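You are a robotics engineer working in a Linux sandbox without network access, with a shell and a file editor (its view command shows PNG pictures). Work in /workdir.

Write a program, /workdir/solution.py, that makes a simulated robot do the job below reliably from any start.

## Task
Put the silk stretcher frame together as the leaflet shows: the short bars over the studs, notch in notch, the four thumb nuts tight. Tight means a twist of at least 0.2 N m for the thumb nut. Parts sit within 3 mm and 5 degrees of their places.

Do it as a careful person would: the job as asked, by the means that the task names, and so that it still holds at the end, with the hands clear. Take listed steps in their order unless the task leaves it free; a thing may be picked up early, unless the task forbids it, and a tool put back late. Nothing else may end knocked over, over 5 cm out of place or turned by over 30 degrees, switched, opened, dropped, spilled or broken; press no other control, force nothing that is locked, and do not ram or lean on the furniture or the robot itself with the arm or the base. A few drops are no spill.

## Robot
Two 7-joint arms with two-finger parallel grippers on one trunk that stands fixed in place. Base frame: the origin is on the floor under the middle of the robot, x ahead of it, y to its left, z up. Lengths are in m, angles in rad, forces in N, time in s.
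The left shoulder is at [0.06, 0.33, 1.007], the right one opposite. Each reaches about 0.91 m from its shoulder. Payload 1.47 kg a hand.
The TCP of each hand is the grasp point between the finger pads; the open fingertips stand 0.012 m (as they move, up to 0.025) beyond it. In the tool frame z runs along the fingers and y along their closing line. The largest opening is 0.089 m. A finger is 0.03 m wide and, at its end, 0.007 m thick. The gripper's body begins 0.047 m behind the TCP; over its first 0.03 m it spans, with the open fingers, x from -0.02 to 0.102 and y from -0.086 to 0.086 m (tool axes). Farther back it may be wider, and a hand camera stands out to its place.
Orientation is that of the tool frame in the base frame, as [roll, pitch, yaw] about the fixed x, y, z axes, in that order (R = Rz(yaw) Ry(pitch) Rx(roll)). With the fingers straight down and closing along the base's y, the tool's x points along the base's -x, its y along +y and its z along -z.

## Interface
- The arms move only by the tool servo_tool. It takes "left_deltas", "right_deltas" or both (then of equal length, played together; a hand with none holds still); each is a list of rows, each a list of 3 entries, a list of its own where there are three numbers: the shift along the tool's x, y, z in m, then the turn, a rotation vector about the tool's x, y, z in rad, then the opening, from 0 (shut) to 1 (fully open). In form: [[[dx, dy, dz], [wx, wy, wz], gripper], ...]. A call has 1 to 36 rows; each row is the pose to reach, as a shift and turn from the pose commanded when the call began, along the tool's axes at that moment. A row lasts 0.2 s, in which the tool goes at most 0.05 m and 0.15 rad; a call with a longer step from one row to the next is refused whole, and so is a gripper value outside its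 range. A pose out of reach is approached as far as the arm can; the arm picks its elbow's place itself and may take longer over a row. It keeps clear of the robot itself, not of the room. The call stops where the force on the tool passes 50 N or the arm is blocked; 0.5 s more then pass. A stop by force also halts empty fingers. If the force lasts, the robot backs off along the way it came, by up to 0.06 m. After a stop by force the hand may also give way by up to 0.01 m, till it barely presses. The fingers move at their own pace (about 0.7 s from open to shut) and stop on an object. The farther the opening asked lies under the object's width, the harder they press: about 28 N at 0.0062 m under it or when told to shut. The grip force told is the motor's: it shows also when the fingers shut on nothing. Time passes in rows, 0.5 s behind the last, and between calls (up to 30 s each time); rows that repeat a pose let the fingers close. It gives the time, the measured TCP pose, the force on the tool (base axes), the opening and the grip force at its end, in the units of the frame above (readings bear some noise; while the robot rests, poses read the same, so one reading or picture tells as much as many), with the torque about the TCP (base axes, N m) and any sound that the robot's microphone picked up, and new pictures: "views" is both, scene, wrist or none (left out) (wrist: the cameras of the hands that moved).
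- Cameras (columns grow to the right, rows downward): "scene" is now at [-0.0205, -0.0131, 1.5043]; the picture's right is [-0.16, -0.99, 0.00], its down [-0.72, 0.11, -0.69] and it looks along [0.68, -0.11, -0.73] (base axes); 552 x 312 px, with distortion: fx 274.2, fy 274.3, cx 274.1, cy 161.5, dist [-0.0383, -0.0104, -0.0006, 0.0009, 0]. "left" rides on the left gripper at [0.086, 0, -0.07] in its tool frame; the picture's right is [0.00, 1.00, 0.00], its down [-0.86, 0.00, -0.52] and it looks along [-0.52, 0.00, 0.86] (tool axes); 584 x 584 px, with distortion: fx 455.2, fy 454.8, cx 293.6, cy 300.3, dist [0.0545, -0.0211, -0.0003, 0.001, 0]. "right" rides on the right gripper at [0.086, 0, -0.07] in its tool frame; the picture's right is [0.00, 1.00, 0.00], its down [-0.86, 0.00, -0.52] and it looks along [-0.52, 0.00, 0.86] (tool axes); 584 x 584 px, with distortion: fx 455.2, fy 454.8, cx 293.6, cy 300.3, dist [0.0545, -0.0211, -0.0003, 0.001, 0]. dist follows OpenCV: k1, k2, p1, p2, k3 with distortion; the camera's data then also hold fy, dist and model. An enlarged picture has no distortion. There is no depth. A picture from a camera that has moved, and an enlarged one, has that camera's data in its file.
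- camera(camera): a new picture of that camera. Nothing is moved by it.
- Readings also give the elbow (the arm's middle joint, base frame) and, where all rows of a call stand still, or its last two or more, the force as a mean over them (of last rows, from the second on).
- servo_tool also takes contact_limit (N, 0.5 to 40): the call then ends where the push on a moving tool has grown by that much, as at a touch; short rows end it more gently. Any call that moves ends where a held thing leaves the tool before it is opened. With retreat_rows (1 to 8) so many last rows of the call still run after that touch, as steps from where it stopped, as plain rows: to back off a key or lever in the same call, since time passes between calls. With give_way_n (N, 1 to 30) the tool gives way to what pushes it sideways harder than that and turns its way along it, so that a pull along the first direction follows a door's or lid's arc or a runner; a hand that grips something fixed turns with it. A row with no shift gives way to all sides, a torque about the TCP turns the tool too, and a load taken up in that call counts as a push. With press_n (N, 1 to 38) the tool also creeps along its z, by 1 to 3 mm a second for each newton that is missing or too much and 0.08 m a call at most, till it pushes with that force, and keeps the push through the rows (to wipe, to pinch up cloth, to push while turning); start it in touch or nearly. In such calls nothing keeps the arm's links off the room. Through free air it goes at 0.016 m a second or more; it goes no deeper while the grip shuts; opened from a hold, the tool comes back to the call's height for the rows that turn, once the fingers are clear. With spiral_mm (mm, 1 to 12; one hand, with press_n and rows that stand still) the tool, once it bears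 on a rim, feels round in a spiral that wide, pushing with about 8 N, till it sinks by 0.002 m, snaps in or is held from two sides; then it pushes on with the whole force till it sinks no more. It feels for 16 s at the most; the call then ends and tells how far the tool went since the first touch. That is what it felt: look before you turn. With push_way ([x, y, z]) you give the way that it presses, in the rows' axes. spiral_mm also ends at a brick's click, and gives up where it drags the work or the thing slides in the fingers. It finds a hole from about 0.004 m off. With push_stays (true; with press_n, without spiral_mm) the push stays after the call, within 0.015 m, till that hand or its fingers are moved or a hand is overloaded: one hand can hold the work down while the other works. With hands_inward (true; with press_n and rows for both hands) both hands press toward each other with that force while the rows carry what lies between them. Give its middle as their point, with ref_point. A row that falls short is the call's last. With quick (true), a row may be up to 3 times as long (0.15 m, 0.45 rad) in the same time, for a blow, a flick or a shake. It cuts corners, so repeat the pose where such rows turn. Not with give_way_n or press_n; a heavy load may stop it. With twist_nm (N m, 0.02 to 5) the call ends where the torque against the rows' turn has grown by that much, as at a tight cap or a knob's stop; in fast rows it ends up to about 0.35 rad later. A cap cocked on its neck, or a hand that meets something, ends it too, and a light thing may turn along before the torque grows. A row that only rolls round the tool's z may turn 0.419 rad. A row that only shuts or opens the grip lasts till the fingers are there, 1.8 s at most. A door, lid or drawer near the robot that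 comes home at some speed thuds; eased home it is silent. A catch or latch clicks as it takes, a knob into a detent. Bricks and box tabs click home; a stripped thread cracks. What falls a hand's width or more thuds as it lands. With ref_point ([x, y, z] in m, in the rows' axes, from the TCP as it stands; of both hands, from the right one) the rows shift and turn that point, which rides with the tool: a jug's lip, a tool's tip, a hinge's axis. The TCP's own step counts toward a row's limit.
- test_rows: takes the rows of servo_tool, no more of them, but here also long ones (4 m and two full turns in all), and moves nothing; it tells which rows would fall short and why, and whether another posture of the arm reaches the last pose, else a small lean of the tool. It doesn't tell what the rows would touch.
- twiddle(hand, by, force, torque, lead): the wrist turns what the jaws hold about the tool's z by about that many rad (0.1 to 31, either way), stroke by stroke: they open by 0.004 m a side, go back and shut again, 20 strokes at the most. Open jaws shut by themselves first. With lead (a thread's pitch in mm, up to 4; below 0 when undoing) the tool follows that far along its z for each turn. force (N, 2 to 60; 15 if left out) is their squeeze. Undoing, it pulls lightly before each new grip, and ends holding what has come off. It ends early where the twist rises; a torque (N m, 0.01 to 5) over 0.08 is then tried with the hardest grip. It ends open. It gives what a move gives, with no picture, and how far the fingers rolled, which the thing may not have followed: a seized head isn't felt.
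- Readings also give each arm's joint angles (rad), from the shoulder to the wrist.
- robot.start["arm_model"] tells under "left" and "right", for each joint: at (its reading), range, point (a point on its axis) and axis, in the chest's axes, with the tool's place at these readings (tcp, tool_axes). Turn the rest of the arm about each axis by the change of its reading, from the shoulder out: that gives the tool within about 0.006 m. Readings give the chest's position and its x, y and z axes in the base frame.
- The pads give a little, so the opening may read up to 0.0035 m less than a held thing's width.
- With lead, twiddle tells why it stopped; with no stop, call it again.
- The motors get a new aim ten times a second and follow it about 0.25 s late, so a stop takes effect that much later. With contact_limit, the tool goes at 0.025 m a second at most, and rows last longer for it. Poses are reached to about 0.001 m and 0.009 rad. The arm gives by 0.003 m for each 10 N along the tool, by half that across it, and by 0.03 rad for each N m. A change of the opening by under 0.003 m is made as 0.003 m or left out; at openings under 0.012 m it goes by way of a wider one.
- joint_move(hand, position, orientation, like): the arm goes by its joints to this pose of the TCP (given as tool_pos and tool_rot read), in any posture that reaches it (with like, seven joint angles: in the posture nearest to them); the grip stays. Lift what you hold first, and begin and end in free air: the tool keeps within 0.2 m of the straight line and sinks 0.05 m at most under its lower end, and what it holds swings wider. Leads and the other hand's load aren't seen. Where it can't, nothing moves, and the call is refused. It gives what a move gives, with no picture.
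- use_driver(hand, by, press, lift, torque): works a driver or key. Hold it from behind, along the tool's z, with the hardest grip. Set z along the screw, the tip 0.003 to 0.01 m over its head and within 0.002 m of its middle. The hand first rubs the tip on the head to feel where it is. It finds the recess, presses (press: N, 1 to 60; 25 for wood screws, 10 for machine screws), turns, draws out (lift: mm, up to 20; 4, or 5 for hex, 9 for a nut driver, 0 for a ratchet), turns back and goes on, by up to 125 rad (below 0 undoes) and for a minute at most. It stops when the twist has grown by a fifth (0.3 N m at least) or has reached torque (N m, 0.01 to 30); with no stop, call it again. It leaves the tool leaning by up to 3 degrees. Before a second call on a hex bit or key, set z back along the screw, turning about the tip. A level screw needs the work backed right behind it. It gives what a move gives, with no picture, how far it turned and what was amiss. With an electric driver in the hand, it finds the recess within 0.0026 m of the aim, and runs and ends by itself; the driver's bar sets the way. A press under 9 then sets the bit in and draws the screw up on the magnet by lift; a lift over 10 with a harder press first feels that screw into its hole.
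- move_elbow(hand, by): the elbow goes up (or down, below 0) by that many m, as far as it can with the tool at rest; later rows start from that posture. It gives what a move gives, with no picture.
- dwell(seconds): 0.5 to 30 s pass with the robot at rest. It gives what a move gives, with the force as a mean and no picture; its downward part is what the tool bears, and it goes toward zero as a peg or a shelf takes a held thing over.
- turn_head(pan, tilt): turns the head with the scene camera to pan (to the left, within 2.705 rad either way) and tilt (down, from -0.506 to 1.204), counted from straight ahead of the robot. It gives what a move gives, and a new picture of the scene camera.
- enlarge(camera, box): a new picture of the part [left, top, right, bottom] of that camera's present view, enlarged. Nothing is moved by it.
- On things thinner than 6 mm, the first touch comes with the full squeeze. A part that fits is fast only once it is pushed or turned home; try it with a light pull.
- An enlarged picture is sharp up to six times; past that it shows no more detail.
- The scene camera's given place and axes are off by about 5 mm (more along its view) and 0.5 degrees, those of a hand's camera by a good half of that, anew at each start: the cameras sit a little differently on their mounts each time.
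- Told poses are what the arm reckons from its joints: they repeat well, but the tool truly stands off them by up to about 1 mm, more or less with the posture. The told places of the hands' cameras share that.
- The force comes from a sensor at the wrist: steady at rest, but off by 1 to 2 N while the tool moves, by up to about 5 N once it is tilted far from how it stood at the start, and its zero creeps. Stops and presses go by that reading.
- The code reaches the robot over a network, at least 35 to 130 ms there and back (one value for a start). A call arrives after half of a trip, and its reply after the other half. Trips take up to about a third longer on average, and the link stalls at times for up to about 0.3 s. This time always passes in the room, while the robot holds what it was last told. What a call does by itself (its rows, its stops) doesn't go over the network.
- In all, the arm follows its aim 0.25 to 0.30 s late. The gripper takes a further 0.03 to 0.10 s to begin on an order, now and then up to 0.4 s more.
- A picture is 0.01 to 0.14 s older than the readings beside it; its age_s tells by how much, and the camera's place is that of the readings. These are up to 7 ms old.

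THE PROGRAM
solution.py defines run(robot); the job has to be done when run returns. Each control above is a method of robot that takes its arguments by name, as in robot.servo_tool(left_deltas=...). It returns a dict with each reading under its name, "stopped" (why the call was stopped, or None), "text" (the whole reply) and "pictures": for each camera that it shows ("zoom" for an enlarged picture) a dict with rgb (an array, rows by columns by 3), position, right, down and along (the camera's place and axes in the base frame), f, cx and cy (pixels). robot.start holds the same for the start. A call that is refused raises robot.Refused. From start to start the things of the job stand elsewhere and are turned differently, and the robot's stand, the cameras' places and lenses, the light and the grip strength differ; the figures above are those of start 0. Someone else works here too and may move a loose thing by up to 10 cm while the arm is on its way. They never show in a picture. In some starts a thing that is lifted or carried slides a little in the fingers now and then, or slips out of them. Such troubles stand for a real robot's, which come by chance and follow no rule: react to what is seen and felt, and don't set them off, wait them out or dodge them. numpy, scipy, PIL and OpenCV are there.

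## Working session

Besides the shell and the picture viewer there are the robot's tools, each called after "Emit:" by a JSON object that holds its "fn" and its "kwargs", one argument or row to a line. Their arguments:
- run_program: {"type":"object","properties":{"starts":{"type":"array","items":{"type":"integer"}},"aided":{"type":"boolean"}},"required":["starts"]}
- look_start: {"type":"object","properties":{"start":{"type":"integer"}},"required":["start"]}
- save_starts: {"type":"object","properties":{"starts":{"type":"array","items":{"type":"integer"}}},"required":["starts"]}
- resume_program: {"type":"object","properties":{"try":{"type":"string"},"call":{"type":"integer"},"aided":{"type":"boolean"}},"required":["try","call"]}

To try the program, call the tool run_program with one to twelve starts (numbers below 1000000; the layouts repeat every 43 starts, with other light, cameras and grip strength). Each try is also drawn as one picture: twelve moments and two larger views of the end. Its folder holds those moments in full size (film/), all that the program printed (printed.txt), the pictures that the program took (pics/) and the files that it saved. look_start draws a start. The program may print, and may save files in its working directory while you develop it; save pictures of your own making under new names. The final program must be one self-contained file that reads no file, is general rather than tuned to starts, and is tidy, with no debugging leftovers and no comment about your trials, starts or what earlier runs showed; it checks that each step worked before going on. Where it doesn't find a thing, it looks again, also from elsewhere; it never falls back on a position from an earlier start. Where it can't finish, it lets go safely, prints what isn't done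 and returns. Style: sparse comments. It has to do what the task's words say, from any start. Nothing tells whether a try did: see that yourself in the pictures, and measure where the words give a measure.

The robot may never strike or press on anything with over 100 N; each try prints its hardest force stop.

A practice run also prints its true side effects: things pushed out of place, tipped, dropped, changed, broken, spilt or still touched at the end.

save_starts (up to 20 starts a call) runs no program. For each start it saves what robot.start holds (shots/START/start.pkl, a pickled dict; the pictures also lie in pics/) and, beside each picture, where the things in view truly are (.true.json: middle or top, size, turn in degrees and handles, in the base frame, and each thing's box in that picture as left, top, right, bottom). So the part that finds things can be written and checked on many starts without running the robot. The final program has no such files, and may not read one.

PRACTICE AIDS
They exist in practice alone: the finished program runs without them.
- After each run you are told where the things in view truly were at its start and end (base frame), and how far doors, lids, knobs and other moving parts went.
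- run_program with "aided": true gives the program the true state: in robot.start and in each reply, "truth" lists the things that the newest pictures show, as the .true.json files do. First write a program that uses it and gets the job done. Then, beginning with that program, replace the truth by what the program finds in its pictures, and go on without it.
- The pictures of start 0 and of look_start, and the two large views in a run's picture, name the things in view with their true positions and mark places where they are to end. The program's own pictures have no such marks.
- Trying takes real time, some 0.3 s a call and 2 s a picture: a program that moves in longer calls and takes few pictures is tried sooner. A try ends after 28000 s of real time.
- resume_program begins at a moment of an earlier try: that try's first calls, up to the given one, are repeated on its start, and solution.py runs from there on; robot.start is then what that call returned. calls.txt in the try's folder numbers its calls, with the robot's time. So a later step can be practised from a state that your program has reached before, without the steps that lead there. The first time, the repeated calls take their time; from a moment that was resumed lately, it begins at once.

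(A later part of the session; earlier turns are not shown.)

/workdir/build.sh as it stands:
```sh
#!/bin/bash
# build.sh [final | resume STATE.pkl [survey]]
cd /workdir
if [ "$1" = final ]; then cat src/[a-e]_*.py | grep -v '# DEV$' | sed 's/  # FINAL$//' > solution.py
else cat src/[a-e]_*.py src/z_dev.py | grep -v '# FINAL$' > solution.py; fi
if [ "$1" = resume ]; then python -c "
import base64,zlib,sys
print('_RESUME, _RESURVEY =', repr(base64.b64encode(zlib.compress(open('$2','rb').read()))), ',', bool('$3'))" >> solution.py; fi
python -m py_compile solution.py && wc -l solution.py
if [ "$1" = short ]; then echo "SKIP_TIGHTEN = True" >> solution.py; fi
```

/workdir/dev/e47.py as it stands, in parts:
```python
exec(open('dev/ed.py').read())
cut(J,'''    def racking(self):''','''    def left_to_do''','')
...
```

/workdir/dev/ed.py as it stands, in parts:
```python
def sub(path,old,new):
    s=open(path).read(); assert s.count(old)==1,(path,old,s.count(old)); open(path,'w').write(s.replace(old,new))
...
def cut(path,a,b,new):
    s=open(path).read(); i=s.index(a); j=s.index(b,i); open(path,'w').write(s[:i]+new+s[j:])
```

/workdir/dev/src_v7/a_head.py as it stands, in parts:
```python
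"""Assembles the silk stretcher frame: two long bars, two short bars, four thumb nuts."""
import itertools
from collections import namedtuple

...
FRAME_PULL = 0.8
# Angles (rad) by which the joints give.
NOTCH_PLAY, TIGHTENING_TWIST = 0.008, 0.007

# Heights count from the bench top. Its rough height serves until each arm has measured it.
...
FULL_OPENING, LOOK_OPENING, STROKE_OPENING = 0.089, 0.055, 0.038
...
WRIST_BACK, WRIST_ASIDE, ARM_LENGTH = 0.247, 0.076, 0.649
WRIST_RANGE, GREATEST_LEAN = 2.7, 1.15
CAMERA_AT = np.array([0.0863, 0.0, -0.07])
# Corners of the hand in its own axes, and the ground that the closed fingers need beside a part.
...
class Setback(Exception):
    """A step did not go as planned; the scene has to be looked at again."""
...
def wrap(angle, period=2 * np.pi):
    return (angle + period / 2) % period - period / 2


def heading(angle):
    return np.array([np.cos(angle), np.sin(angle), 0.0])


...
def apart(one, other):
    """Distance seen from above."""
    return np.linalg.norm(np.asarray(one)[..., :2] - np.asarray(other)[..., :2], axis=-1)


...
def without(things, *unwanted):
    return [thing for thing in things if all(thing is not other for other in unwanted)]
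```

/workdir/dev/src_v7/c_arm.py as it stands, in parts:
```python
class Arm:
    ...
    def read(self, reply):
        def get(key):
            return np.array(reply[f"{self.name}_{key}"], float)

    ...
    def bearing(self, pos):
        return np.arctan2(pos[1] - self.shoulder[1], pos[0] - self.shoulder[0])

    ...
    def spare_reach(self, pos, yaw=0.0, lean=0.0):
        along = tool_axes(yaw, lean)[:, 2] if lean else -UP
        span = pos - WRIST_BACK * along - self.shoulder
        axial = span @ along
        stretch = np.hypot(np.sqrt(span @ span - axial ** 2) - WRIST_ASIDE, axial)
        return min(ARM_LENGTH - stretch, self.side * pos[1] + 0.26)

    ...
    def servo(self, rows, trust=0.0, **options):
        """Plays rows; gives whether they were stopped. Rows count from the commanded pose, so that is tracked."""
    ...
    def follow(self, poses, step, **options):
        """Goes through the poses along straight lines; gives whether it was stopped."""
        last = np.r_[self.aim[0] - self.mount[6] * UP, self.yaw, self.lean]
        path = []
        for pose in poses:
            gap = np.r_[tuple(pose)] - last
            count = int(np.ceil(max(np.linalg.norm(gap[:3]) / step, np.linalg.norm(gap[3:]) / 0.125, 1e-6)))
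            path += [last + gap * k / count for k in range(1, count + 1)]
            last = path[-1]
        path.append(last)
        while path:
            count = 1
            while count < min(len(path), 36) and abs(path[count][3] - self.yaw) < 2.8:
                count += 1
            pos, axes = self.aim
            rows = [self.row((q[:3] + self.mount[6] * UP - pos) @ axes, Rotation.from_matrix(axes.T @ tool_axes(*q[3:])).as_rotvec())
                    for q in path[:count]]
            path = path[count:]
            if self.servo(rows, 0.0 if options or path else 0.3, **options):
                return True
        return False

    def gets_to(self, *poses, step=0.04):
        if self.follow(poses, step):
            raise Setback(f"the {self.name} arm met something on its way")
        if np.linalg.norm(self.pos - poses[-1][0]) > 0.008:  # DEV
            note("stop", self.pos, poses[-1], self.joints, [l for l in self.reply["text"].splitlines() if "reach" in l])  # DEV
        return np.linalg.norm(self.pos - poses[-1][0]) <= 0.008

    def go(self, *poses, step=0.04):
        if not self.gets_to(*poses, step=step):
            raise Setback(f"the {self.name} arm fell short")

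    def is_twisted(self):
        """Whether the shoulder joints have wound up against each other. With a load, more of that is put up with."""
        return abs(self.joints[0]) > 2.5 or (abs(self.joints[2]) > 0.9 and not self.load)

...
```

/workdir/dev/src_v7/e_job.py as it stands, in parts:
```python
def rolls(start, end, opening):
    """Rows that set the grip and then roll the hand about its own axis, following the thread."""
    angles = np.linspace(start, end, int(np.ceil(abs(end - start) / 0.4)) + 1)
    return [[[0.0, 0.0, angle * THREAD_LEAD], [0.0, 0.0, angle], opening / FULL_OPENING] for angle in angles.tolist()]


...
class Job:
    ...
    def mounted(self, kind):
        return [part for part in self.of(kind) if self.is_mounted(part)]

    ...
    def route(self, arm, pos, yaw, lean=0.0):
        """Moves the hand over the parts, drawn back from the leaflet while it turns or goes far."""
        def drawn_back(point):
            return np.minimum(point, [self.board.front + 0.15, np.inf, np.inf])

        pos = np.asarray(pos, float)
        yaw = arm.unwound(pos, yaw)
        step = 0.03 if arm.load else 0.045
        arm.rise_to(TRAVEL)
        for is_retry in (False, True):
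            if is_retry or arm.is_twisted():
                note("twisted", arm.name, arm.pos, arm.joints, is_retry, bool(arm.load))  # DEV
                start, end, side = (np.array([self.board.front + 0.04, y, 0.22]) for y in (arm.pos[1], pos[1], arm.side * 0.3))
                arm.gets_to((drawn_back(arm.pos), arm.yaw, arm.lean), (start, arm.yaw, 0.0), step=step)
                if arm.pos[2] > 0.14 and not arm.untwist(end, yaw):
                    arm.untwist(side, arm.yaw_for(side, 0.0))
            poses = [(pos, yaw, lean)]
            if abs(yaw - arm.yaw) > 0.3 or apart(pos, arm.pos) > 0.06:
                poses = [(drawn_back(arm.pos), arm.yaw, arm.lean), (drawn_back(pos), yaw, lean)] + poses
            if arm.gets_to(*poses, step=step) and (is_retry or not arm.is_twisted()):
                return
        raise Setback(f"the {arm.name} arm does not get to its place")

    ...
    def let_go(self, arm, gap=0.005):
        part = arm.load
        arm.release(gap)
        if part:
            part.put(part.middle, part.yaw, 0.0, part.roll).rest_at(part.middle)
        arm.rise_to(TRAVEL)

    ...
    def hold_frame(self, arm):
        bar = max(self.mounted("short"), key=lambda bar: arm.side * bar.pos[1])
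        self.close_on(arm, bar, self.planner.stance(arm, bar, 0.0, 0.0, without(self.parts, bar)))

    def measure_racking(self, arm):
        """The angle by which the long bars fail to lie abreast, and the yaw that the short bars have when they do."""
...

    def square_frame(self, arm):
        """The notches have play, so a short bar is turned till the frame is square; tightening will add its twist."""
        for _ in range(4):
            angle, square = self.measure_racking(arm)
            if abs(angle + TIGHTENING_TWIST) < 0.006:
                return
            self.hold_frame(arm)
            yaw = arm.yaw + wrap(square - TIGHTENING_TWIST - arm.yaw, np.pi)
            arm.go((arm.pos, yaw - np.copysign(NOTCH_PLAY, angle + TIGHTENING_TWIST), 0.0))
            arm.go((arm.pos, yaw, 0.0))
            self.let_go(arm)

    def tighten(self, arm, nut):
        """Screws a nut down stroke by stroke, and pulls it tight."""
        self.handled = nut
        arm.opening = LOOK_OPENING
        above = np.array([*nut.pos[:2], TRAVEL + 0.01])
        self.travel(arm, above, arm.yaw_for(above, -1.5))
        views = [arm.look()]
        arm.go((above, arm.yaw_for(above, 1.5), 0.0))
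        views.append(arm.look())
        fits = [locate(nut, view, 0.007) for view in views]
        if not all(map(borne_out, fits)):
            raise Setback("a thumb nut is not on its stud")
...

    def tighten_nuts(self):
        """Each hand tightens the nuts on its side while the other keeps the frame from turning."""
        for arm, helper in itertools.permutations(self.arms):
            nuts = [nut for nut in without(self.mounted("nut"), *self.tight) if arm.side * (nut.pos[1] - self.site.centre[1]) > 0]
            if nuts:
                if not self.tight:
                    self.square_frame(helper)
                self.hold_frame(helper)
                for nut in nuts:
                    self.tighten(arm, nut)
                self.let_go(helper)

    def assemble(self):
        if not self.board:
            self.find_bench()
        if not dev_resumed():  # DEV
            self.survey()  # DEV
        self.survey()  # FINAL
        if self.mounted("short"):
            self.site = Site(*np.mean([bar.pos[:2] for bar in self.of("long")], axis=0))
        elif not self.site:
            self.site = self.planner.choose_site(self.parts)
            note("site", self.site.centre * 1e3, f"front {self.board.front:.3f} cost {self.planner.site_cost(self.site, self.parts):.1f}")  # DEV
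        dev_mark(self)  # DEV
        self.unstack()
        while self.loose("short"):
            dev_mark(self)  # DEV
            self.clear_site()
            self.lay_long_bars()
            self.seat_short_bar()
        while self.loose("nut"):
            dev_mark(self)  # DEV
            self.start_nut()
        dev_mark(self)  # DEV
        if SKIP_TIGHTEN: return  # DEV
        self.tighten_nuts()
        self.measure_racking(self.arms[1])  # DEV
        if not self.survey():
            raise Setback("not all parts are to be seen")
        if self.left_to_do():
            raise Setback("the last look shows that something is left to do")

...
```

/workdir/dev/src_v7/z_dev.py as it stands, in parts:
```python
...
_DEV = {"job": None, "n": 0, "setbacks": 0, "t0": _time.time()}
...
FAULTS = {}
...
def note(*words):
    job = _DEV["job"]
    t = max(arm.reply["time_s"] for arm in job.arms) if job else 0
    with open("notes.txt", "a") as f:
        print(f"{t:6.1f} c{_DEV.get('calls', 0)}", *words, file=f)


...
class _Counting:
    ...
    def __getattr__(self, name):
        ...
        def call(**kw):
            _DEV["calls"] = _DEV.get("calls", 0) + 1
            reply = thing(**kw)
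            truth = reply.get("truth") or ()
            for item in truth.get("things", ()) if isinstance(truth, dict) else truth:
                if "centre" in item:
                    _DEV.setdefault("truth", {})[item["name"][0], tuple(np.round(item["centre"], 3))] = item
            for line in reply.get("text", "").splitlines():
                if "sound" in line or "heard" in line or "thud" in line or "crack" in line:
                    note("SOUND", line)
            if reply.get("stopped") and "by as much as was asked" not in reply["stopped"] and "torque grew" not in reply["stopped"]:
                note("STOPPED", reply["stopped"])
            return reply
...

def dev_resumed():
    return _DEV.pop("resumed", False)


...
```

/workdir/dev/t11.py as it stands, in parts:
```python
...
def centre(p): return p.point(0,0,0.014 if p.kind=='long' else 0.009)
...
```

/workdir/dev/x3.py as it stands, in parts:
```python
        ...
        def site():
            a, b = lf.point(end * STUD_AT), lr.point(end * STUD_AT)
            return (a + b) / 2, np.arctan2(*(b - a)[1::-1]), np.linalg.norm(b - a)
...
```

```bash
cd /workdir; ls runs | tail -20; grep -n -B14 -A8 "met something" runs/043_start3030/notes.txt | cut -c1-260; sed -n 95,112p runs/043_start3030/calls.txt | cut -c1-250
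```

```text
040_start2036
041_start2036
042_start2026
042_start2030
042_start2031
042_start2036
043_start3026
043_start3027
043_start3029
043_start3030
043_start3032
043_start3033
043_start3034
043_start3036
043_start3037
043_start3039
043_start3040
043_start3041
044_start3030
045_start3030
74- 172.2 c98 expect short [ 0.31 -0.28  0.13  1.96 -0.16  0.  ] 0.91/0.97/-/-/-/0.90
75- 172.2 c98 expect short [ 0.17 -0.28  0.    2.1   0.    0.  ] 0.94/0.97/-/-/-/0.85
76- 172.2 c98 expect long [0.14 0.09 0.   1.5  0.   0.  ] 1.00/1.00/1.00/-/-/-
77- 179.3 c101 press -0.22 [0.1, -0.4, 0.3]
78- 179.3 c101 feel short [0. 0.] [ 0.61  0.11 -0.21] [0.1, -0.4, 0.3]
79- 181.9 c104 pic v032
80- 181.9 c104 expect short [ 0.72  0.06  0.54 -1.11  1.52  0.  ] 1.00/1.00/1.00/-/-/-
81- 181.9 c104 mark
82- 184.2 c106 pic v033
83- 184.2 c106 expect long [-0.16  0.11  0.    0.82  0.    0.  ] 1.00/1.00/1.00/1.00/1.00/1.00
84- 184.2 c106 expect long [-0.29 -0.14  0.    0.71  0.    0.  ] 1.00/1.00/0.94/0.97/0.63/1.00
85- 184.2 c106 pair 0.34
86- 184.2 c106 take left short [380.38 247.41   0.  ] -> [417.61  65.09   0.  ] cost 0.1 shift 0 lean 0.0 space 0.039
87- 193.3 c109 STOPPED stopped in row 9 (left hand): the arm was blocked (forearm on something outside); the commanded pose is now the measured one
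88: 196.3 c109 SETBACK the left arm met something on its way
89- 198.8 c111 mark
90- 202.4 c113 pic v034
91- 204.8 c114 twisted left [0.35 0.11 0.25] [ 2.72 -1.28 -0.68  1.74 -0.98  2.33 -1.54] True False
92- 208.8 c116 untwisted left [0.33 0.11 0.22] [ 0.98 -0.44 -0.21  2.02 -0.09  1.55 -2.45]
93- 209.8 c118 pic v035
94- 223.7 c122 pic v036
95- 226.1 c124 pic v037
96- 236.3 c127 pic v038
95 168.4 s camera
96 170.2 s servo_tool
97 172.2 s servo_tool
98 172.3 s camera
99 173.8 s servo_tool
100 175.4 s dwell
101 179.3 s servo_tool
102 180.3 s servo_tool
103 181.9 s servo_tool
104 182.0 s camera
105 184.2 s servo_tool
106 184.3 s camera
107 188.0 s servo_tool
108 193.3 s servo_tool
109 196.3 s servo_tool
110 197.4 s servo_tool
111 198.8 s servo_tool
112 202.4 s servo_tool
```

```bash
cd /workdir; cat solution.py; cat runs/045*/printed.txt | cut -c1-400 | head -60; ls dev
```

```text
def show(tag, r):
    print(tag, r["time_s"], r["left_tool_pos"], r["left_tool_rot"], r["left_joint angles"], "elbow", r["left_elbow"], r["stopped"])
def run(robot):
    show("start", robot.start)
    r = robot.move_elbow(hand="left", by=0.3); show("up", r); print(r["text"][:300])
    r = robot.move_elbow(hand="left", by=0.3); show("up", r); print(r["text"][:300])
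start 188.0 [0.2999, 0.5202, 1.0989] [-3.141, -0.002, 2.169] [0.955, -1.211, -0.724, 2.093, -0.759, 2.018, 2.433] elbow [-0.062, 0.562, 1.1469] None
up 189.9 [0.3003, 0.5206, 1.0986] [-3.138, 0.0, 2.169] [-0.141, -0.623, -0.361, 2.175, -0.206, 1.564, 1.733] elbow [-0.0729, 0.3299, 1.2729] None
time_s: 189.9
left_tool_pos: [0.3003, 0.5206, 1.0986]
left_tool_rot: [-3.138, 0.0, 2.169]
left_force: [-0.1, 0.0, 0.5]
left_torque: [0.0, -0.02, 0.0]
left_width: 0.0888
left_grip_force: 0.0
left_joint angles: [-0.141, -0.623, -0.361, 2.175, -0.206, 1.564, 1.733]
left_elbow: [-0.0729, 0.3299, 1.2729]
up 191.0 [0.2999, 0.5203, 1.0988] [-3.138, 0.002, 2.169] [-0.36, -0.59, -0.216, 2.18, -0.119, 1.545, 1.632] elbow [-0.0571, 0.2981, 1.2789] None
time_s: 191.0
left_tool_pos: [0.2999, 0.5203, 1.0988]
left_tool_rot: [-3.138, 0.002, 2.169]
left_force: [-0.3, 0.2, 0.4]
left_torque: [-0.03, -0.05, 0.01]
left_width: 0.0888
left_grip_force: 0.1
left_joint angles: [-0.36, -0.59, -0.216, 2.18, -0.119, 1.545, 1.632]
left_elbow: [-0.0571, 0.2981, 1.278
D.pkl
cam.py
e1.py
e2.py
e3.py
e4.py
e40.py
e41.py
e42.py
e43.py
e44.py
e45.py
e46.py
e47.py
e5.py
e6.py
e7.py
e8.py
ed.py
ends038.png
f.sh
final_a.py
leaf.png
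lib0.py
m.png
mm.py
mont.py
ov.txt
ov0.png
ov1.png
ov2.png
ov3.png
overview.py
show.py
src_v1
src_v2_pre
src_v3
src_v4
src_v5
src_v6
src_v7
strip.npy
sum.sh
t1.py
t10.py
t11.py
t12.py
t13.py
t14.py
t15.py
t16.py
t17.py
t18.py
t19.py
t2.py
t20.py
t21.py
t3.py
t4.py
t5.out
t5.py
t5b.py
t6.py
t7.py
t8.py
t9.py
viz.py
x0.py
x1.py
x2.py
x3.py
x4.py
x5.py
x6.py
```

```bash
cd /workdir; for d in runs/0{3[0-9],4[0-3]}_start*; do [ -f $d/notes.txt ] && grep -q racking $d/notes.txt && echo "$d $(grep racking $d/notes.txt | awk '{printf "%s(%s) ", $4, substr($5,1,1)}')"; done
```

```text
runs/035_start49 -38.7([) -5.2([) 2.4([) 5.9([) 
runs/036_start124 9.9([) -1.1([) 12.7([) 15.9([) 
runs/037_start54 6.9(r) -2.3(r) -8.8(r) -11.4(r) 
runs/037_start56 16.9(r) -1.7(r) -2.8(r) 
runs/037_start57 15.2(r) -3.7(r) 6.3(r) 
runs/037_start59 -37.9(r) -15.6(r) -15.4(r) -13.5(r) -10.2(r) 
runs/037_start60 3.5(r) -11.0(r) -7.9(r) 
runs/037_start62 -19.7(r) -8.9(r) -13.5(r) 
runs/037_start63 2.3(r) -3.3(r) 1.4(r) 
runs/037_start64 -9.1(r) -7.9(r) 
runs/037_start65 30.8(r) -5.7(r) -0.6(r) 
runs/037_start66 20.2(r) -0.9(r) -0.9(r) -1.8(r) 10.3(r) 
runs/037_start67 25.6(r) -2.5(r) -2.8(r) 
runs/037_start69 0.6(r) -9.3(r) -14.9(r) 
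runs/043_start3026 -1.9(r) -0.5(r) 
runs/043_start3027 43.5(r) -3.5(r) 0.2(r) 
runs/043_start3029 11.5(r) 2.1(r) -2.5(r) 0.4(r) 
runs/043_start3030 -11.6(r) -20.5(r) 
runs/043_start3032 -8.3(r) 2.7(r) 
runs/043_start3033 7.1(r) -5.4(r) 1.0(r) 
runs/043_start3034 1.1(r) -4.5(r) -3.5(r) 
runs/043_start3036 40.4(r) 3.3(r) 4.2(r) 0.8(r) 4.1(r) 
runs/043_start3037 15.2(r) 2.9(r) 2.6(r) 1.6(r) 10.1(r) 
runs/043_start3039 -17.2(r) -9.7(r) 3.2(r) 
runs/043_start3040 13.8(r) -1.4(r) -1.4(r) 
runs/043_start3041 -23.9(r) -13.1(r) -10.5(r) -14.0(r) 
```

```bash
cd /workdir; cat dev/ed.py; grep -h twists runs/043_start3030/notes.txt | cut -c1-250
cat > dev/e48.py <<'EOF'
exec(open('dev/ed.py').read())
sub(H, '''# Angles (rad) by which the joints give.
NOTCH_PLAY, TIGHTENING_TWIST = 0.008, 0.007
''', '''# Angles (rad) by which the joints give, and by which the finished frame may be out of square.
NOTCH_PLAY, TIGHTENING_TWIST, RACKING_LIMIT = 0.012, 0.003, 0.018
''')
sub(H, '''WRIST_RANGE, GREATEST_LEAN = 2.7, 1.15
''', '''WRIST_RANGE, GREATEST_LEAN, ELBOW_SWING = 2.7, 1.15, 0.16
''')
sub(A, '''                count += 1
            pos, axes = self.aim
''', '''                count += 1
            if abs(path[count - 1][3] - self.yaw) > 0.5 or apart(path[count - 1], self.pos) > 0.1:
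                self.raise_elbow()
            pos, axes = self.aim
''')
sub(A, '''    def is_twisted(self):
''', '''    def raise_elbow(self):
        """As the hand turns, the elbow swings aside; left alone it would end up on the bench."""
        upper_arm = np.array(self.reply[f"{self.name}_elbow"]) - self.shoulder
        sideways = heading(self.bearing(self.pos - WRIST_BACK * self.axes[:, 2]) + np.pi / 2)
        if abs(upper_arm @ sideways) > ELBOW_SWING:
            before = self.reply[f"{self.name}_elbow"], self.joints, self.pos  # DEV
            with contextlib.suppress(self.robot.Refused):
                self.read(self.robot.move_elbow(hand=self.name, by=0.3))
                self.aim = self.told, self.axes
            note("elbow", self.name, f"{upper_arm @ sideways:.3f}", f"{before[0][2]:.3f} -> {self.reply[self.name + '_elbow'][2]:.3f}", before[1], self.joints, self.pos, (self.pos - before[2]) * 1e3, bool(self.load))  # DEV

    def is_twisted(self):
''')
sub(H, 'import itertools\n', 'import contextlib\nimport itertools\n')
sub(J, '''            if arm.gets_to(*poses, step=step) and (is_retry or not arm.is_twisted()):
                return
''', '''            if arm.gets_to(*poses, step=step) and (is_retry or not arm.is_twisted()):
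                return arm.raise_elbow()
''')
cut(J, '    def square_frame(self, arm):', '        self.handled = nut\n', '''    def is_square(self, arm):
        return abs(self.measure_racking(arm)[0]) < RACKING_LIMIT

    def square_frame(self, arm):
        """The notches have play, so a short bar is turned till the frame is square; tightening will add its twist."""
        aim = -TIGHTENING_TWIST
        for attempt in range(4):
            angle, square = self.measure_racking(arm)
            error = angle + TIGHTENING_TWIST
            if abs(error) < 0.005:
                return
            aim -= 0.7 * error if attempt else 0.0
            self.hold_frame(arm)
            yaw = arm.yaw + wrap(square + aim - arm.yaw, np.pi)
            arm.go((arm.pos, yaw - np.copysign(NOTCH_PLAY, error), 0.0))
            arm.go((arm.pos, yaw, 0.0))
            self.let_go(arm)

    def reach_round(self, arm, nut):
        """Measures a mounted nut from two sides and puts the open fingers round it. Gives the hand's pose."""
''')
EOF
python dev/e48.py; grep -n -A32 "def reach_round" src/e_job.py
```

```text
def sub(path,old,new):
    s=open(path).read(); assert s.count(old)==1,(path,old,s.count(old)); open(path,'w').write(s.replace(old,new))
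H,V,A,P,J,Z=('src/a_head.py','src/b_vision.py','src/c_arm.py','src/d_plan.py','src/e_job.py','src/z_dev.py')
def cut(path,a,b,new):
    s=open(path).read(); i=s.index(a); j=s.index(b,i); open(path,'w').write(s[:i]+new+s[j:])
 518.5 c276 twists [ 0.04  0.03  0.04  0.03  0.04  0.06  0.07  0.06  0.09  0.1   0.12  0.14  0.15  0.14  0.12  0.1   0.09  0.06  0.04  0.03 -0.02 -0.02 -0.06 -0.07  0.16  0.2   0.22  0.21  0.2   0.28  0.32] w 25.2
 622.0 c313 twists [ 0.15  0.12  0.12  0.09  0.07  0.05  0.04  0.02  0.   -0.02 -0.06 -0.03  0.18  0.28  0.32] w 25.2
 745.2 c369 twists [ 0.21  0.24  0.29  0.26  0.18  0.26  0.25  0.24  0.2   0.17  0.18  0.15  0.15  0.08  0.09  0.09  0.05  0.06  0.05 -0.03 -0.01 -0.02 -0.08 -0.11  0.08  0.2   0.32] w 25.2
 852.1 c410 twists [ 0.2   0.2   0.17  0.13  0.14  0.09  0.07  0.07  0.08  0.05  0.01  0.   -0.01 -0.05 -0.06 -0.02  0.24  0.28  0.17  0.34] w 25.2
564:    def reach_round(self, arm, nut):
565-        """Measures a mounted nut from two sides and puts the open fingers round it. Gives the hand's pose."""
566-        self.handled = nut
567-        arm.opening = LOOK_OPENING
568-        above = np.array([*nut.pos[:2], TRAVEL + 0.01])
569-        self.travel(arm, above, arm.yaw_for(above, -1.5))
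570-        views = [arm.look()]
571-        arm.go((above, arm.yaw_for(above, 1.5), 0.0))
572-        views.append(arm.look())
573-        fits = [locate(nut, view, 0.007) for view in views]
574-        if not all(map(borne_out, fits)):
575-            raise Setback("a thumb nut is not on its stud")
576-        for edges in fits:
577-            edges.part = nut
578-        adjust(fits, [([(nut.state, index)], 0.01) for index in (X, Y, Z)], 8)
579-        note("nut at", nut.pos * 1e3, [shares(edges) for edges in fits])  # DEV
580-        pos = np.array([*nut.pos[:2], HEIGHT["short"] + 0.005 + TIP_LENGTH])
581-        start = pos, arm.yaw_for(pos, 1.5), 0.0
582-        arm.opening = STROKE_OPENING
583-        if arm.lower(start, step=0.004) > 0.003:
584-            raise Setback("the fingers met something beside a thumb nut")
585-        for _ in range(12):
586-            resisted = arm.servo(2 * (rolls(0.0, 3.0, 0.0) + rolls(3.0, 0.0, STROKE_OPENING)), twist_nm=0.1)
587-            note("strokes", (arm.pos - pos) * 1e3, f"wrist {arm.wrist_angle(arm.pos, arm.yaw):.2f}", arm.torque, arm.reply[arm.name + "_force"], arm.reply["stopped"])  # DEV
588-            if resisted and self.pull_tight(arm, start):
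589-                break
590-        else:
591-            raise Setback("a thumb nut does not get tight")
592-        arm.rise_to(TRAVEL + 0.01)
593-        nut.state[Z] = HEIGHT["short"]
594-        seen = self.expect(nut, arm.look(), 0.005)
595-        if apart(seen.pos, nut.pos) > 0.0018:
596-            raise Setback("a thumb nut has stuck above the bar")
```

```bash
cd /workdir; cat > dev/e49.py <<'EOF'
exec(open('dev/ed.py').read())
sub(J, '''            raise Setback("the fingers met something beside a thumb nut")
        for _ in range(12):
''', '''            raise Setback("the fingers met something beside a thumb nut")
        return start

    def loosen(self, arm, nut):
        self.reach_round(arm, nut)
        self.tight = without(self.tight, nut)
        arm.servo(rolls(0.0, 3.0, STROKE_OPENING) + rolls(3.0, 0.0, 0.0))
        note("loosened", arm.torque, arm.reply["stopped"])  # DEV
        self.let_go(arm)

    def tighten(self, arm, nut):
        """Screws a nut down stroke by stroke, and pulls it tight."""
        start = self.reach_round(arm, nut)
        for _ in range(12):
''')
sub(J, 'note("strokes", (arm.pos - pos) * 1e3,', 'note("strokes", (arm.pos - start[0]) * 1e3,')
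cut(J, '    def tighten_nuts(self):', '    def assemble(self):', '''    def turn_nuts(self, action, nuts):
        """Each hand works the nuts on its side while the other keeps the frame from turning."""
        for arm, helper in itertools.permutations(self.arms):
            share = [nut for nut in nuts if arm.side * (nut.pos[1] - self.site.centre[1]) > 0]
            if share:
                self.hold_frame(helper)
                for nut in share:
                    action(arm, nut)
                self.let_go(helper)

    def tighten_nuts(self):
        """Squares the frame and tightens it. If it is clamped out of square, the nuts are slackened first."""
        arm = max(self.arms, key=lambda arm: arm.spare_reach(*self.site.viewpoint))
        if self.tight and not self.is_square(arm):
            self.turn_nuts(self.loosen, self.mounted("nut"))
            self.tight = []
        if not self.tight:
            self.square_frame(arm)
        self.turn_nuts(self.tighten, without(self.mounted("nut"), *self.tight))
        if not self.is_square(arm):
            raise Setback("the frame is out of square")

''')
sub(J, '''        self.measure_racking(self.arms[1])  # DEV
''', '')
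sub(Z, '''            truth = reply.get("truth") or ()
''', '''            for side in ("left", "right"):
                z = reply.get(side + "_elbow", [0, 0, 9])[2]
                if z < _DEV.get("elbow", 9) - 0.005:
                    _DEV["elbow"] = z
                    if z < 1.16:
                        note("LOW", side, reply[side + "_elbow"], reply[side + "_joint angles"], reply[side + "_tool_pos"])
            truth = reply.get("truth") or ()
''')
sub(Z, '''def dev_resumed():''', '''_square = Job.square_frame


def _faulty_square(self, arm):
    """Test only: leaves the frame racked the first time."""
    if FAULTS.get("rack"):
        FAULTS["rack"] -= 1
        angle, square = self.measure_racking(arm)
        self.hold_frame(arm)
        arm.go((arm.pos, arm.yaw + wrap(square + 0.05 * np.sign(angle) - arm.yaw, np.pi), 0.0))
        self.let_go(arm)
        self.measure_racking(arm)
    else:
        _square(self, arm)


Job.square_frame = _faulty_square


def dev_resumed():''')
EOF
python dev/e49.py; ./build.sh; echo 'FAULTS["rack"] = 1' >> solution.py; tail -3 solution.py
```

```text
2040 solution.py
    if _DEV["setbacks"] > MAX_SETBACKS:
        raise SystemExit("too many setbacks")
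FAULTS["rack"] = 1
```

Emit:
{"fn": "run_program", "kwargs": {
  "starts": [3030,55,49]
}}

```text
start 3030: the program ran to its end; ended at 1279 s after 635 calls; force stops 0; side effects: none; picture: runs/046_start3030/film.png
truly, at the start (base frame, m): long frame bar middle [0.506, -0.039, 0.914], turned -92.0 degrees; long frame bar middle [0.445, -0.063, 0.914], turned -92.0 degrees; short frame bar middle [0.381, 0.247, 0.909], turned -94.0 degrees; short frame bar middle [0.441, -0.266, 0.909], turned 8.0 degrees; thumb nut middle [0.444, 0.134, 0.907], turned 76.0 degrees; thumb nut middle [0.523, -0.361, 0.907], turned -165.0 degrees; thumb nut middle [0.349, -0.017, 0.907], turned 40.0 degrees; thumb nut middle [0.375, -0.193, 0.907], turned -160.0 degrees; frame leaflet middle [0.699, -0.15, 1.02], turned -90.0 degrees
truly, at the end (base frame, m): long frame bar middle [0.483, -0.051, 0.914], turned -90.0 degrees; long frame bar middle [0.353, -0.05, 0.914], turned -90.0 degrees; short frame bar middle [0.418, 0.065, 0.909], turned -1.0 degrees; short frame bar middle [0.419, -0.165, 0.909], turned 0.0 degrees; thumb nut middle [0.353, 0.065, 0.925], turned 149.0 degrees; thumb nut middle [0.483, 0.064, 0.925], turned -44.0 degrees; thumb nut middle [0.483, -0.166, 0.925], turned 97.0 degrees; thumb nut middle [0.353, -0.165, 0.925], turned 91.0 degrees
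Setback: the fingers did not close on the thumb nut.
Setback: the frame is out of square.
The frame is together and its four thumb nuts are tight.

start 55: the program ran to its end; ended at 1276 s after 596 calls; force stops 0; side effects: none; picture: runs/046_start55/film.png
truly, at the start (base frame, m): long frame bar middle [0.529, -0.154, 0.914], turned -90.0 degrees; long frame bar middle [0.435, -0.179, 0.914], turned -86.0 degrees; short frame bar middle [0.36, 0.011, 0.909], turned -101.0 degrees; short frame bar middle [0.481, -0.385, 0.909], turned 6.0 degrees; thumb nut middle [0.316, -0.214, 0.907], turned 53.0 degrees; thumb nut middle [0.351, -0.464, 0.907], turned -42.0 degrees; thumb nut middle [0.432, 0.037, 0.907], turned -123.0 degrees; thumb nut middle [0.339, -0.276, 0.907], turned -52.0 degrees; frame leaflet middle [0.699, -0.25, 1.02], turned -90.0 degrees
truly, at the end (base frame, m): long frame bar middle [0.35, 0.221, 0.914], turned -91.0 degrees; long frame bar middle [0.48, 0.219, 0.914], turned -91.0 degrees; short frame bar middle [0.417, 0.335, 0.909], turned 0.0 degrees; short frame bar middle [0.414, 0.105, 0.909], turned -1.0 degrees; thumb nut middle [0.352, 0.336, 0.925], turned -167.0 degrees; thumb nut middle [0.349, 0.106, 0.925], turned 121.0 degrees; thumb nut middle [0.482, 0.334, 0.925], turned 1.0 degrees; thumb nut middle [0.479, 0.104, 0.925], turned 56.0 degrees
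Setback: the frame is out of square.
The frame is together and its four thumb nuts are tight.

start 49: the program ran to its end; ended at 1346 s after 705 calls; force stops 0; side effects: none; picture: runs/046_start49/film.png
truly, at the start (base frame, m): long frame bar middle [0.544, 0.014, 0.914], turned 87.0 degrees; long frame bar middle [0.466, -0.018, 0.914], turned -92.0 degrees; short frame bar middle [0.396, 0.18, 0.909], turned -92.0 degrees; short frame bar middle [0.467, -0.288, 0.909], turned -14.0 degrees; thumb nut middle [0.389, -0.016, 0.907], turned 67.0 degrees; thumb nut middle [0.379, -0.211, 0.907], turned 178.0 degrees; thumb nut middle [0.516, -0.206, 0.907], turned -5.0 degrees; thumb nut middle [0.354, -0.137, 0.907], turned -21.0 degrees; frame leaflet middle [0.699, -0.1, 1.02], turned -90.0 degrees
truly, at the end (base frame, m): long frame bar middle [0.487, 0.17, 0.914], turned 91.0 degrees; long frame bar middle [0.357, 0.169, 0.914], turned -89.0 degrees; short frame bar middle [0.42, 0.284, 0.909], turned 1.0 degrees; short frame bar middle [0.424, 0.054, 0.909], turned 1.0 degrees; thumb nut middle [0.356, 0.284, 0.925], turned -180.0 degrees; thumb nut middle [0.486, 0.285, 0.925], turned -57.0 degrees; thumb nut middle [0.489, 0.055, 0.925], turned 123.0 degrees; thumb nut middle [0.359, 0.054, 0.925], turned 81.0 degrees
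Setback: a long bar is not where it should be.
Setback: the frame is out of square.
The frame is together and its four thumb nuts are tight.
```

```bash
cd /workdir; for d in runs/046_*; do echo "== $d"; grep -E "elbow|LOW|racking|loosened|SETBACK|STOPPED|SOUND|twisted|twists" $d/notes.txt | cut -c1-230; done
```

```text
== runs/046_start3030
  40.9 c21 LOW left [-0.0611, 0.5641, 1.1461] [0.958, -1.215, -0.726, 2.091, -0.761, 2.021, 2.433] [0.2999, 0.5209, 1.0987]
  48.9 c22 elbow left 0.259 1.146 -> 1.281 [ 0.96 -1.22 -0.73  2.09 -0.76  2.02  2.43] [-0.46 -0.58 -0.14  2.18 -0.07  1.54  1.58] [0.3  0.52 0.2 ] [ 0.9 -0.8 -0.8] False
 234.6 c132 SETBACK the fingers did not close on the thumb nut
 258.4 c141 elbow left 0.185 1.229 -> 1.265 [ 0.93 -0.87 -0.56  2.09 -0.43  1.82 -1.05] [ 0.35 -0.69 -0.29  2.12 -0.18  1.69 -1.38] [0.33 0.37 0.24] [ 0.1 -0.2 -0.5] False
 341.8 c187 elbow right -0.173 1.240 -> 1.275 [ 0.37 -0.81 -0.64  2.15 -0.45  1.68  2.02] [-0.2  -0.61 -0.32  2.17 -0.18  1.56  1.71] [ 0.3  -0.52  0.2 ] [ 0.8  0.7 -0.3] False
 404.1 c225 racking -10.1 right
 417.2 c235 racking -30.9 right
 531.7 c287 twists [ 0.01  0.02  0.01  0.02  0.05  0.07  0.07  0.09  0.1   0.11  0.12  0.15  0.14  0.13  0.12  0.11  0.06  0.07  0.04  0.01  0.01  0.   -0.03 -0.08 -0.04  0.16  0.2   0.22  0.27  0.3   0.31] w 25.2
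 536.6 c291 twisted left [0.35 0.07 0.09] [-0.68 -0.79  1.1   2.21  0.7   1.41  0.9 ] False False
 541.7 c293 untwisted left [0.33 0.06 0.22] [ 0.93 -0.32 -0.12  1.93 -0.04  1.53 -1.24]
 637.5 c327 twists [ 0.2   0.18  0.16  0.15  0.12  0.12  0.1   0.08  0.06  0.03  0.02  0.   -0.03 -0.07 -0.08  0.12  0.25  0.31] w 25.2
 753.2 c374 twists [ 0.23  0.19  0.2   0.18  0.16  0.11  0.13  0.1   0.08  0.06  0.05  0.02 -0.03 -0.03 -0.05 -0.07  0.06  0.28  0.32] w 25.2
 850.2 c397 twists [0.24 0.32] w 25.2
 866.1 c407 racking -35.3 right
 866.1 c407 SETBACK the frame is out of square
 886.5 c414 elbow left 0.203 1.219 -> 1.273 [ 1.09 -0.92 -0.61  2.07 -0.5   1.86 -0.93] [ 0.21 -0.64 -0.2   2.11 -0.12  1.67 -1.43] [0.34 0.36 0.23] [1.  0.1 0.3] False
 914.7 c426 racking -36.8 right
 939.7 c438 loosened [-0.02 -0.07  0.01] None
 963.1 c448 loosened [ 0.02  0.08 -0.02] None
 996.8 c465 loosened [0.04 0.06 0.02] None
1019.7 c475 loosened [0.06 0.07 0.01] None
1033.2 c482 racking -35.7 right
1047.6 c493 racking 1.3 right
1087.8 c516 twists [0.15 0.17 0.2  0.25 0.29 0.27 0.35] w 25.7
1133.8 c550 twists [ 0.2   0.17  0.14  0.14  0.13  0.08  0.07  0.06  0.05  0.03  0.   -0.01 -0.06 -0.08  0.04  0.18  0.27  0.28  0.33] w 25.2
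1156.5 c564 twisted right [ 0.48 -0.18  0.09] [-0.61 -0.13  0.91  2.07  0.12  1.16  1.38] True False
1160.2 c566 untwisted right [ 0.33 -0.17  0.22] [ 0.49 -0.55  0.02  2.11  0.01  1.58  1.64]
1199.4 c596 twists [ 0.15  0.17  0.15  0.13  0.11  0.05  0.    0.05  0.02  0.   -0.02 -0.05 -0.05  0.05  0.16  0.16  0.25  0.27  0.22  0.32] w 25.2
1232.6 c614 twists [0.28 0.27 0.33] w 25.2
1247.0 c623 racking -6.4 right
1267.7 c630 elbow left 0.219 1.206 -> 1.272 [ 1.18 -0.98 -0.63  2.06 -0.55  1.9  -0.85] [ 0.24 -0.64 -0.22  2.11 -0.13  1.66 -1.4 ] [0.34 0.36 0.23] [ 0.2 -0.6 -0.6] False
== runs/046_start49
  70.3 c33 elbow left 0.221 1.205 -> 1.281 [ 0.63 -0.97 -0.72  2.13 -0.59  1.79  2.19] [-0.57 -0.57 -0.07  2.18 -0.04  1.53  1.54] [0.3  0.52 0.2 ] [ 0.8 -0.5  0.2] False
 118.2 c56 SETBACK a long bar is not where it should be
 184.1 c89 elbow right -0.188 1.231 -> 1.276 [ 0.45 -0.85 -0.67  2.14 -0.49  1.71  0.03] [-0.24 -0.61 -0.29  2.17 -0.17  1.55 -0.35] [ 0.3  -0.52  0.2 ] [1.1 0.6 0.1] False
 407.1 c232 elbow right -0.238 1.186 -> 1.281 [ 0.76 -1.05 -0.73  2.1  -0.66  1.88  2.29] [-0.53 -0.58 -0.09  2.17 -0.05  1.54  1.56] [ 0.3  -0.52  0.2 ] [0.5 1.2 0.3] False
 409.9 c234 racking 3.1 left
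 422.7 c244 racking 58.6 left
 527.5 c278 twists [ 0.05  0.02  0.   -0.02 -0.05 -0.08 -0.05  0.18  0.25  0.3   0.28  0.34] w 25.2
 637.4 c330 twists [ 0.02  0.03  0.02  0.04  0.    0.03  0.07  0.04  0.06  0.06  0.12  0.11  0.17  0.14  0.11  0.11  0.09  0.06  0.04  0.02 -0.02 -0.03 -0.08 -0.1   0.06  0.17  0.18  0.2   0.24  0.25  0.31] w 25.2
 662.1 c344 twisted right [0.35 0.05 0.09] [-0.01  0.01  0.94  1.98 -0.01  1.16  1.52] True False
 665.5 c346 untwisted right [0.33 0.05 0.22] [ 0.35 -0.03  0.59  1.63  0.02  1.53  1.53]
 765.2 c384 twists [ 0.25  0.19  0.18  0.18  0.19  0.19  0.18  0.15  0.12  0.1   0.06  0.05 -0.01 -0.03 -0.04 -0.04 -0.08 -0.05  0.14  0.27  0.23  0.31] w 25.2
 863.7 c418 twists [ 0.09  0.06  0.04  0.04  0.01  0.   -0.07 -0.08  0.02  0.14  0.25  0.3   0.35] w 25.2
 877.5 c428 racking 52.9 left
 877.5 c428 SETBACK the frame is out of square
 919.6 c445 racking 54.7 left
 926.9 c447 twisted right [0.42 0.04 0.08] [-0.22  0.36  1.17  1.8  -0.35  1.22  0.99] True False
 931.0 c449 untwisted right [0.33 0.05 0.22] [ 0.81 -0.04  0.13  1.65  0.01  1.54  0.88]
 943.6 c455 twisted left [0.48 0.28 0.09] [ 1.26 -0.34 -1.02  2.15 -0.31  1.2  -1.22] True False
 947.1 c457 untwisted left [0.33 0.28 0.22] [ 0.2  -0.66 -0.01  2.17 -0.01  1.63 -1.41]
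 963.5 c464 loosened [ 0.   -0.01  0.03] None
 986.7 c474 loosened [-0.08  0.    0.  ] None
1022.7 c492 loosened [ 0.02  0.19 -0.03] None
1047.2 c503 loosened [ 0.02  0.25 -0.02] None
1060.1 c511 racking 37.2 left
1073.7 c522 racking 16.8 left
1088.1 c533 racking 3.0 left
1103.1 c545 racking -15.8 left
1121.0 c556 twisted right [0.42 0.04 0.08] [-0.14  0.31  1.06  1.79 -0.28  1.21  0.99] True False
1124.8 c558 untwisted right [0.33 0.04 0.22] [ 0.73 -0.04  0.21  1.65  0.01  1.53  0.93]
1168.8 c589 twists [ 0.17  0.15  0.13  0.12  0.09  0.05  0.04  0.02  0.01 -0.02 -0.05 -0.08  0.    0.13  0.26  0.43] w 25.2
1203.4 c610 twists [-0.02 -0.06 -0.08 -0.03  0.19  0.31] w 25.2
1261.9 c653 twists [ 0.1   0.09  0.16  0.15  0.08  0.11  0.08  0.    0.05  0.02 -0.05 -0.06 -0.07 -0.09  0.05  0.16  0.17  0.24  0.18  0.17  0.31] w 25.2
1306.2 c685 twists [ 0.21  0.21  0.17  0.12  0.11  0.1   0.07  0.07  0.05  0.03  0.   -0.02 -0.08 -0.11  0.03  0.18  0.33] w 25.2
1320.4 c695 racking 6.8 left
== runs/046_start55
 132.0 c63 elbow right -0.187 1.232 -> 1.278 [ 0.45 -0.85 -0.66  2.14 -0.48  1.71  0.08] [-0.32 -0.6  -0.24  2.18 -0.14  1.55 -0.34] [ 0.3  -0.52  0.2 ] [ 0.1  0.1 -0.4] False
 267.4 c138 elbow right -0.207 1.217 -> 1.274 [ 0.56 -0.92 -0.69  2.13 -0.55  1.76  2.14] [-0.18 -0.62 -0.33  2.17 -0.19  1.56  1.72] [ 0.3  -0.52  0.2 ] [0.5 1.2 0. ] False
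 336.3 c177 elbow right -0.238 1.187 -> 1.273 [ 0.74 -1.05 -0.73  2.12 -0.65  1.86  2.27] [-0.16 -0.63 -0.34  2.18 -0.2   1.56  1.72] [ 0.3  -0.52  0.2 ] [0.2 0.1 0.5] False
 341.0 c178 twisted left [ 0.32 -0.21  0.08] [-1.21 -0.88  1.8   1.35  0.85  1.54 -0.37] True False
 347.1 c180 untwisted left [ 0.33 -0.21  0.22] [ 1.1   0.63  0.02  0.7  -0.01  1.8   0.07]
 375.3 c198 elbow left 0.224 1.191 -> 1.266 [ 1.09 -1.02 -0.8   2.49 -0.65  1.52 -0.84] [ 0.39 -0.68 -0.34  2.54 -0.22  1.26 -1.29] [0.35 0.34 0.09] [-0.08  0.2  -0.45] False
 379.0 c200 racking -18.1 left
 392.9 c210 racking -45.4 left
 494.4 c238 twists [-0.06  0.15  0.23  0.28  0.27  0.32] w 25.3
 598.4 c275 twists [ 0.18  0.15  0.14  0.13  0.1   0.08  0.06  0.05  0.03  0.01 -0.02 -0.04 -0.07 -0.04  0.17  0.3 ] w 25.3
 705.9 c308 twists [0.01 0.16 0.23 0.23 0.31] w 25.3
 818.8 c355 twists [ 0.02  0.01  0.02  0.    0.    0.02  0.04  0.06  0.02 -0.01 -0.03  0.    0.03  0.05  0.07  0.06  0.09  0.04  0.13  0.09  0.15  0.21  0.23  0.27  0.29  0.32] w 25.3
 834.6 c365 racking -39.1 left
 834.6 c365 SETBACK the frame is out of square
 878.7 c382 racking -39.1 left
 886.3 c384 twisted right [0.4  0.11 0.08] [-1.27 -0.61  1.87  1.63  0.6   1.35  0.57] True False
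 891.4 c386 untwisted right [0.33 0.1  0.22] [ 0.99  0.14  0.04  1.44 -0.    1.57  1.08]
 906.0 c393 elbow left 0.162 1.230 -> 1.265 [ 0.78 -0.86 -0.62  2.54 -0.47  1.39 -1.02] [ 0.23 -0.69 -0.21  2.56 -0.14  1.26 -1.35] [0.34 0.34 0.09] [ 0.  -0.1 -0.3] False
 920.9 c399 loosened [ 0.12  0.13 -0.01] None
 945.6 c409 loosened [0.08 0.15 0.02] None
 983.5 c426 loosened [ 0.02  0.01 -0.03] None
1007.3 c436 loosened [0.02 0.02 0.  ] None
1019.3 c443 racking -39.4 left
1034.1 c454 racking -0.9 left
1041.8 c456 twisted right [0.4  0.11 0.08] [ 0.16  0.41  0.9   1.64 -0.34  1.25  1.15] True False
1045.9 c458 untwisted right [0.33 0.1  0.22] [ 0.99  0.14  0.03  1.43 -0.    1.57  1.04]
1083.7 c478 twists [0.17 0.15 0.25 0.21 0.31] w 25.3
1126.2 c505 twists [-0.01 -0.02 -0.07 -0.07  0.13  0.17  0.19  0.22  0.25  0.29  0.28  0.33] w 25.3
1176.7 c533 twists [-0.04 -0.08 -0.06  0.13  0.3   0.34] w 25.3
1231.7 c575 twists [ 0.21  0.22  0.26  0.24  0.29  0.25  0.25  0.23  0.22  0.18  0.17  0.15  0.13  0.13  0.11  0.09  0.07  0.05  0.03  0.01 -0.02 -0.05 -0.08 -0.1   0.07  0.3   0.35] w 25.3
1247.5 c585 racking -2.8 left
1263.1 c591 elbow left 0.182 1.235 -> 1.280 [ 0.41 -0.83 -0.65  2.15 -0.47  1.7  -0.95] [-0.46 -0.58 -0.14  2.18 -0.08  1.54 -1.41] [0.3  0.52 0.2 ] [ 0.3 -0.4 -0.2] False
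```

```bash
cd /workdir; cat > dev/e50.py <<'EOF'
exec(open('dev/ed.py').read())
sub(J, '''        aim = -TIGHTENING_TWIST
        for attempt in range(4):
''', '''        for attempt in range(4):
''')
sub(J, '''            if abs(error) < 0.005:
                return
            aim -= 0.7 * error if attempt else 0.0
            self.hold_frame(arm)
            yaw = arm.yaw + wrap(square + aim - arm.yaw, np.pi)
''', '''            if abs(error) < 0.006:
                return
            self.hold_frame(arm)
            aim = square - TIGHTENING_TWIST - (0.5 * error if attempt else 0.0)
            yaw = arm.yaw + wrap(aim - arm.yaw, np.pi)
''')
EOF
python dev/e50.py; ./build.sh; mkdir -p dev/src_v8; cp src/* dev/src_v8/; tail -3 solution.py
```

```text
2039 solution.py
    _DEV["setbacks"] += 1
    if _DEV["setbacks"] > MAX_SETBACKS:
        raise SystemExit("too many setbacks")
```

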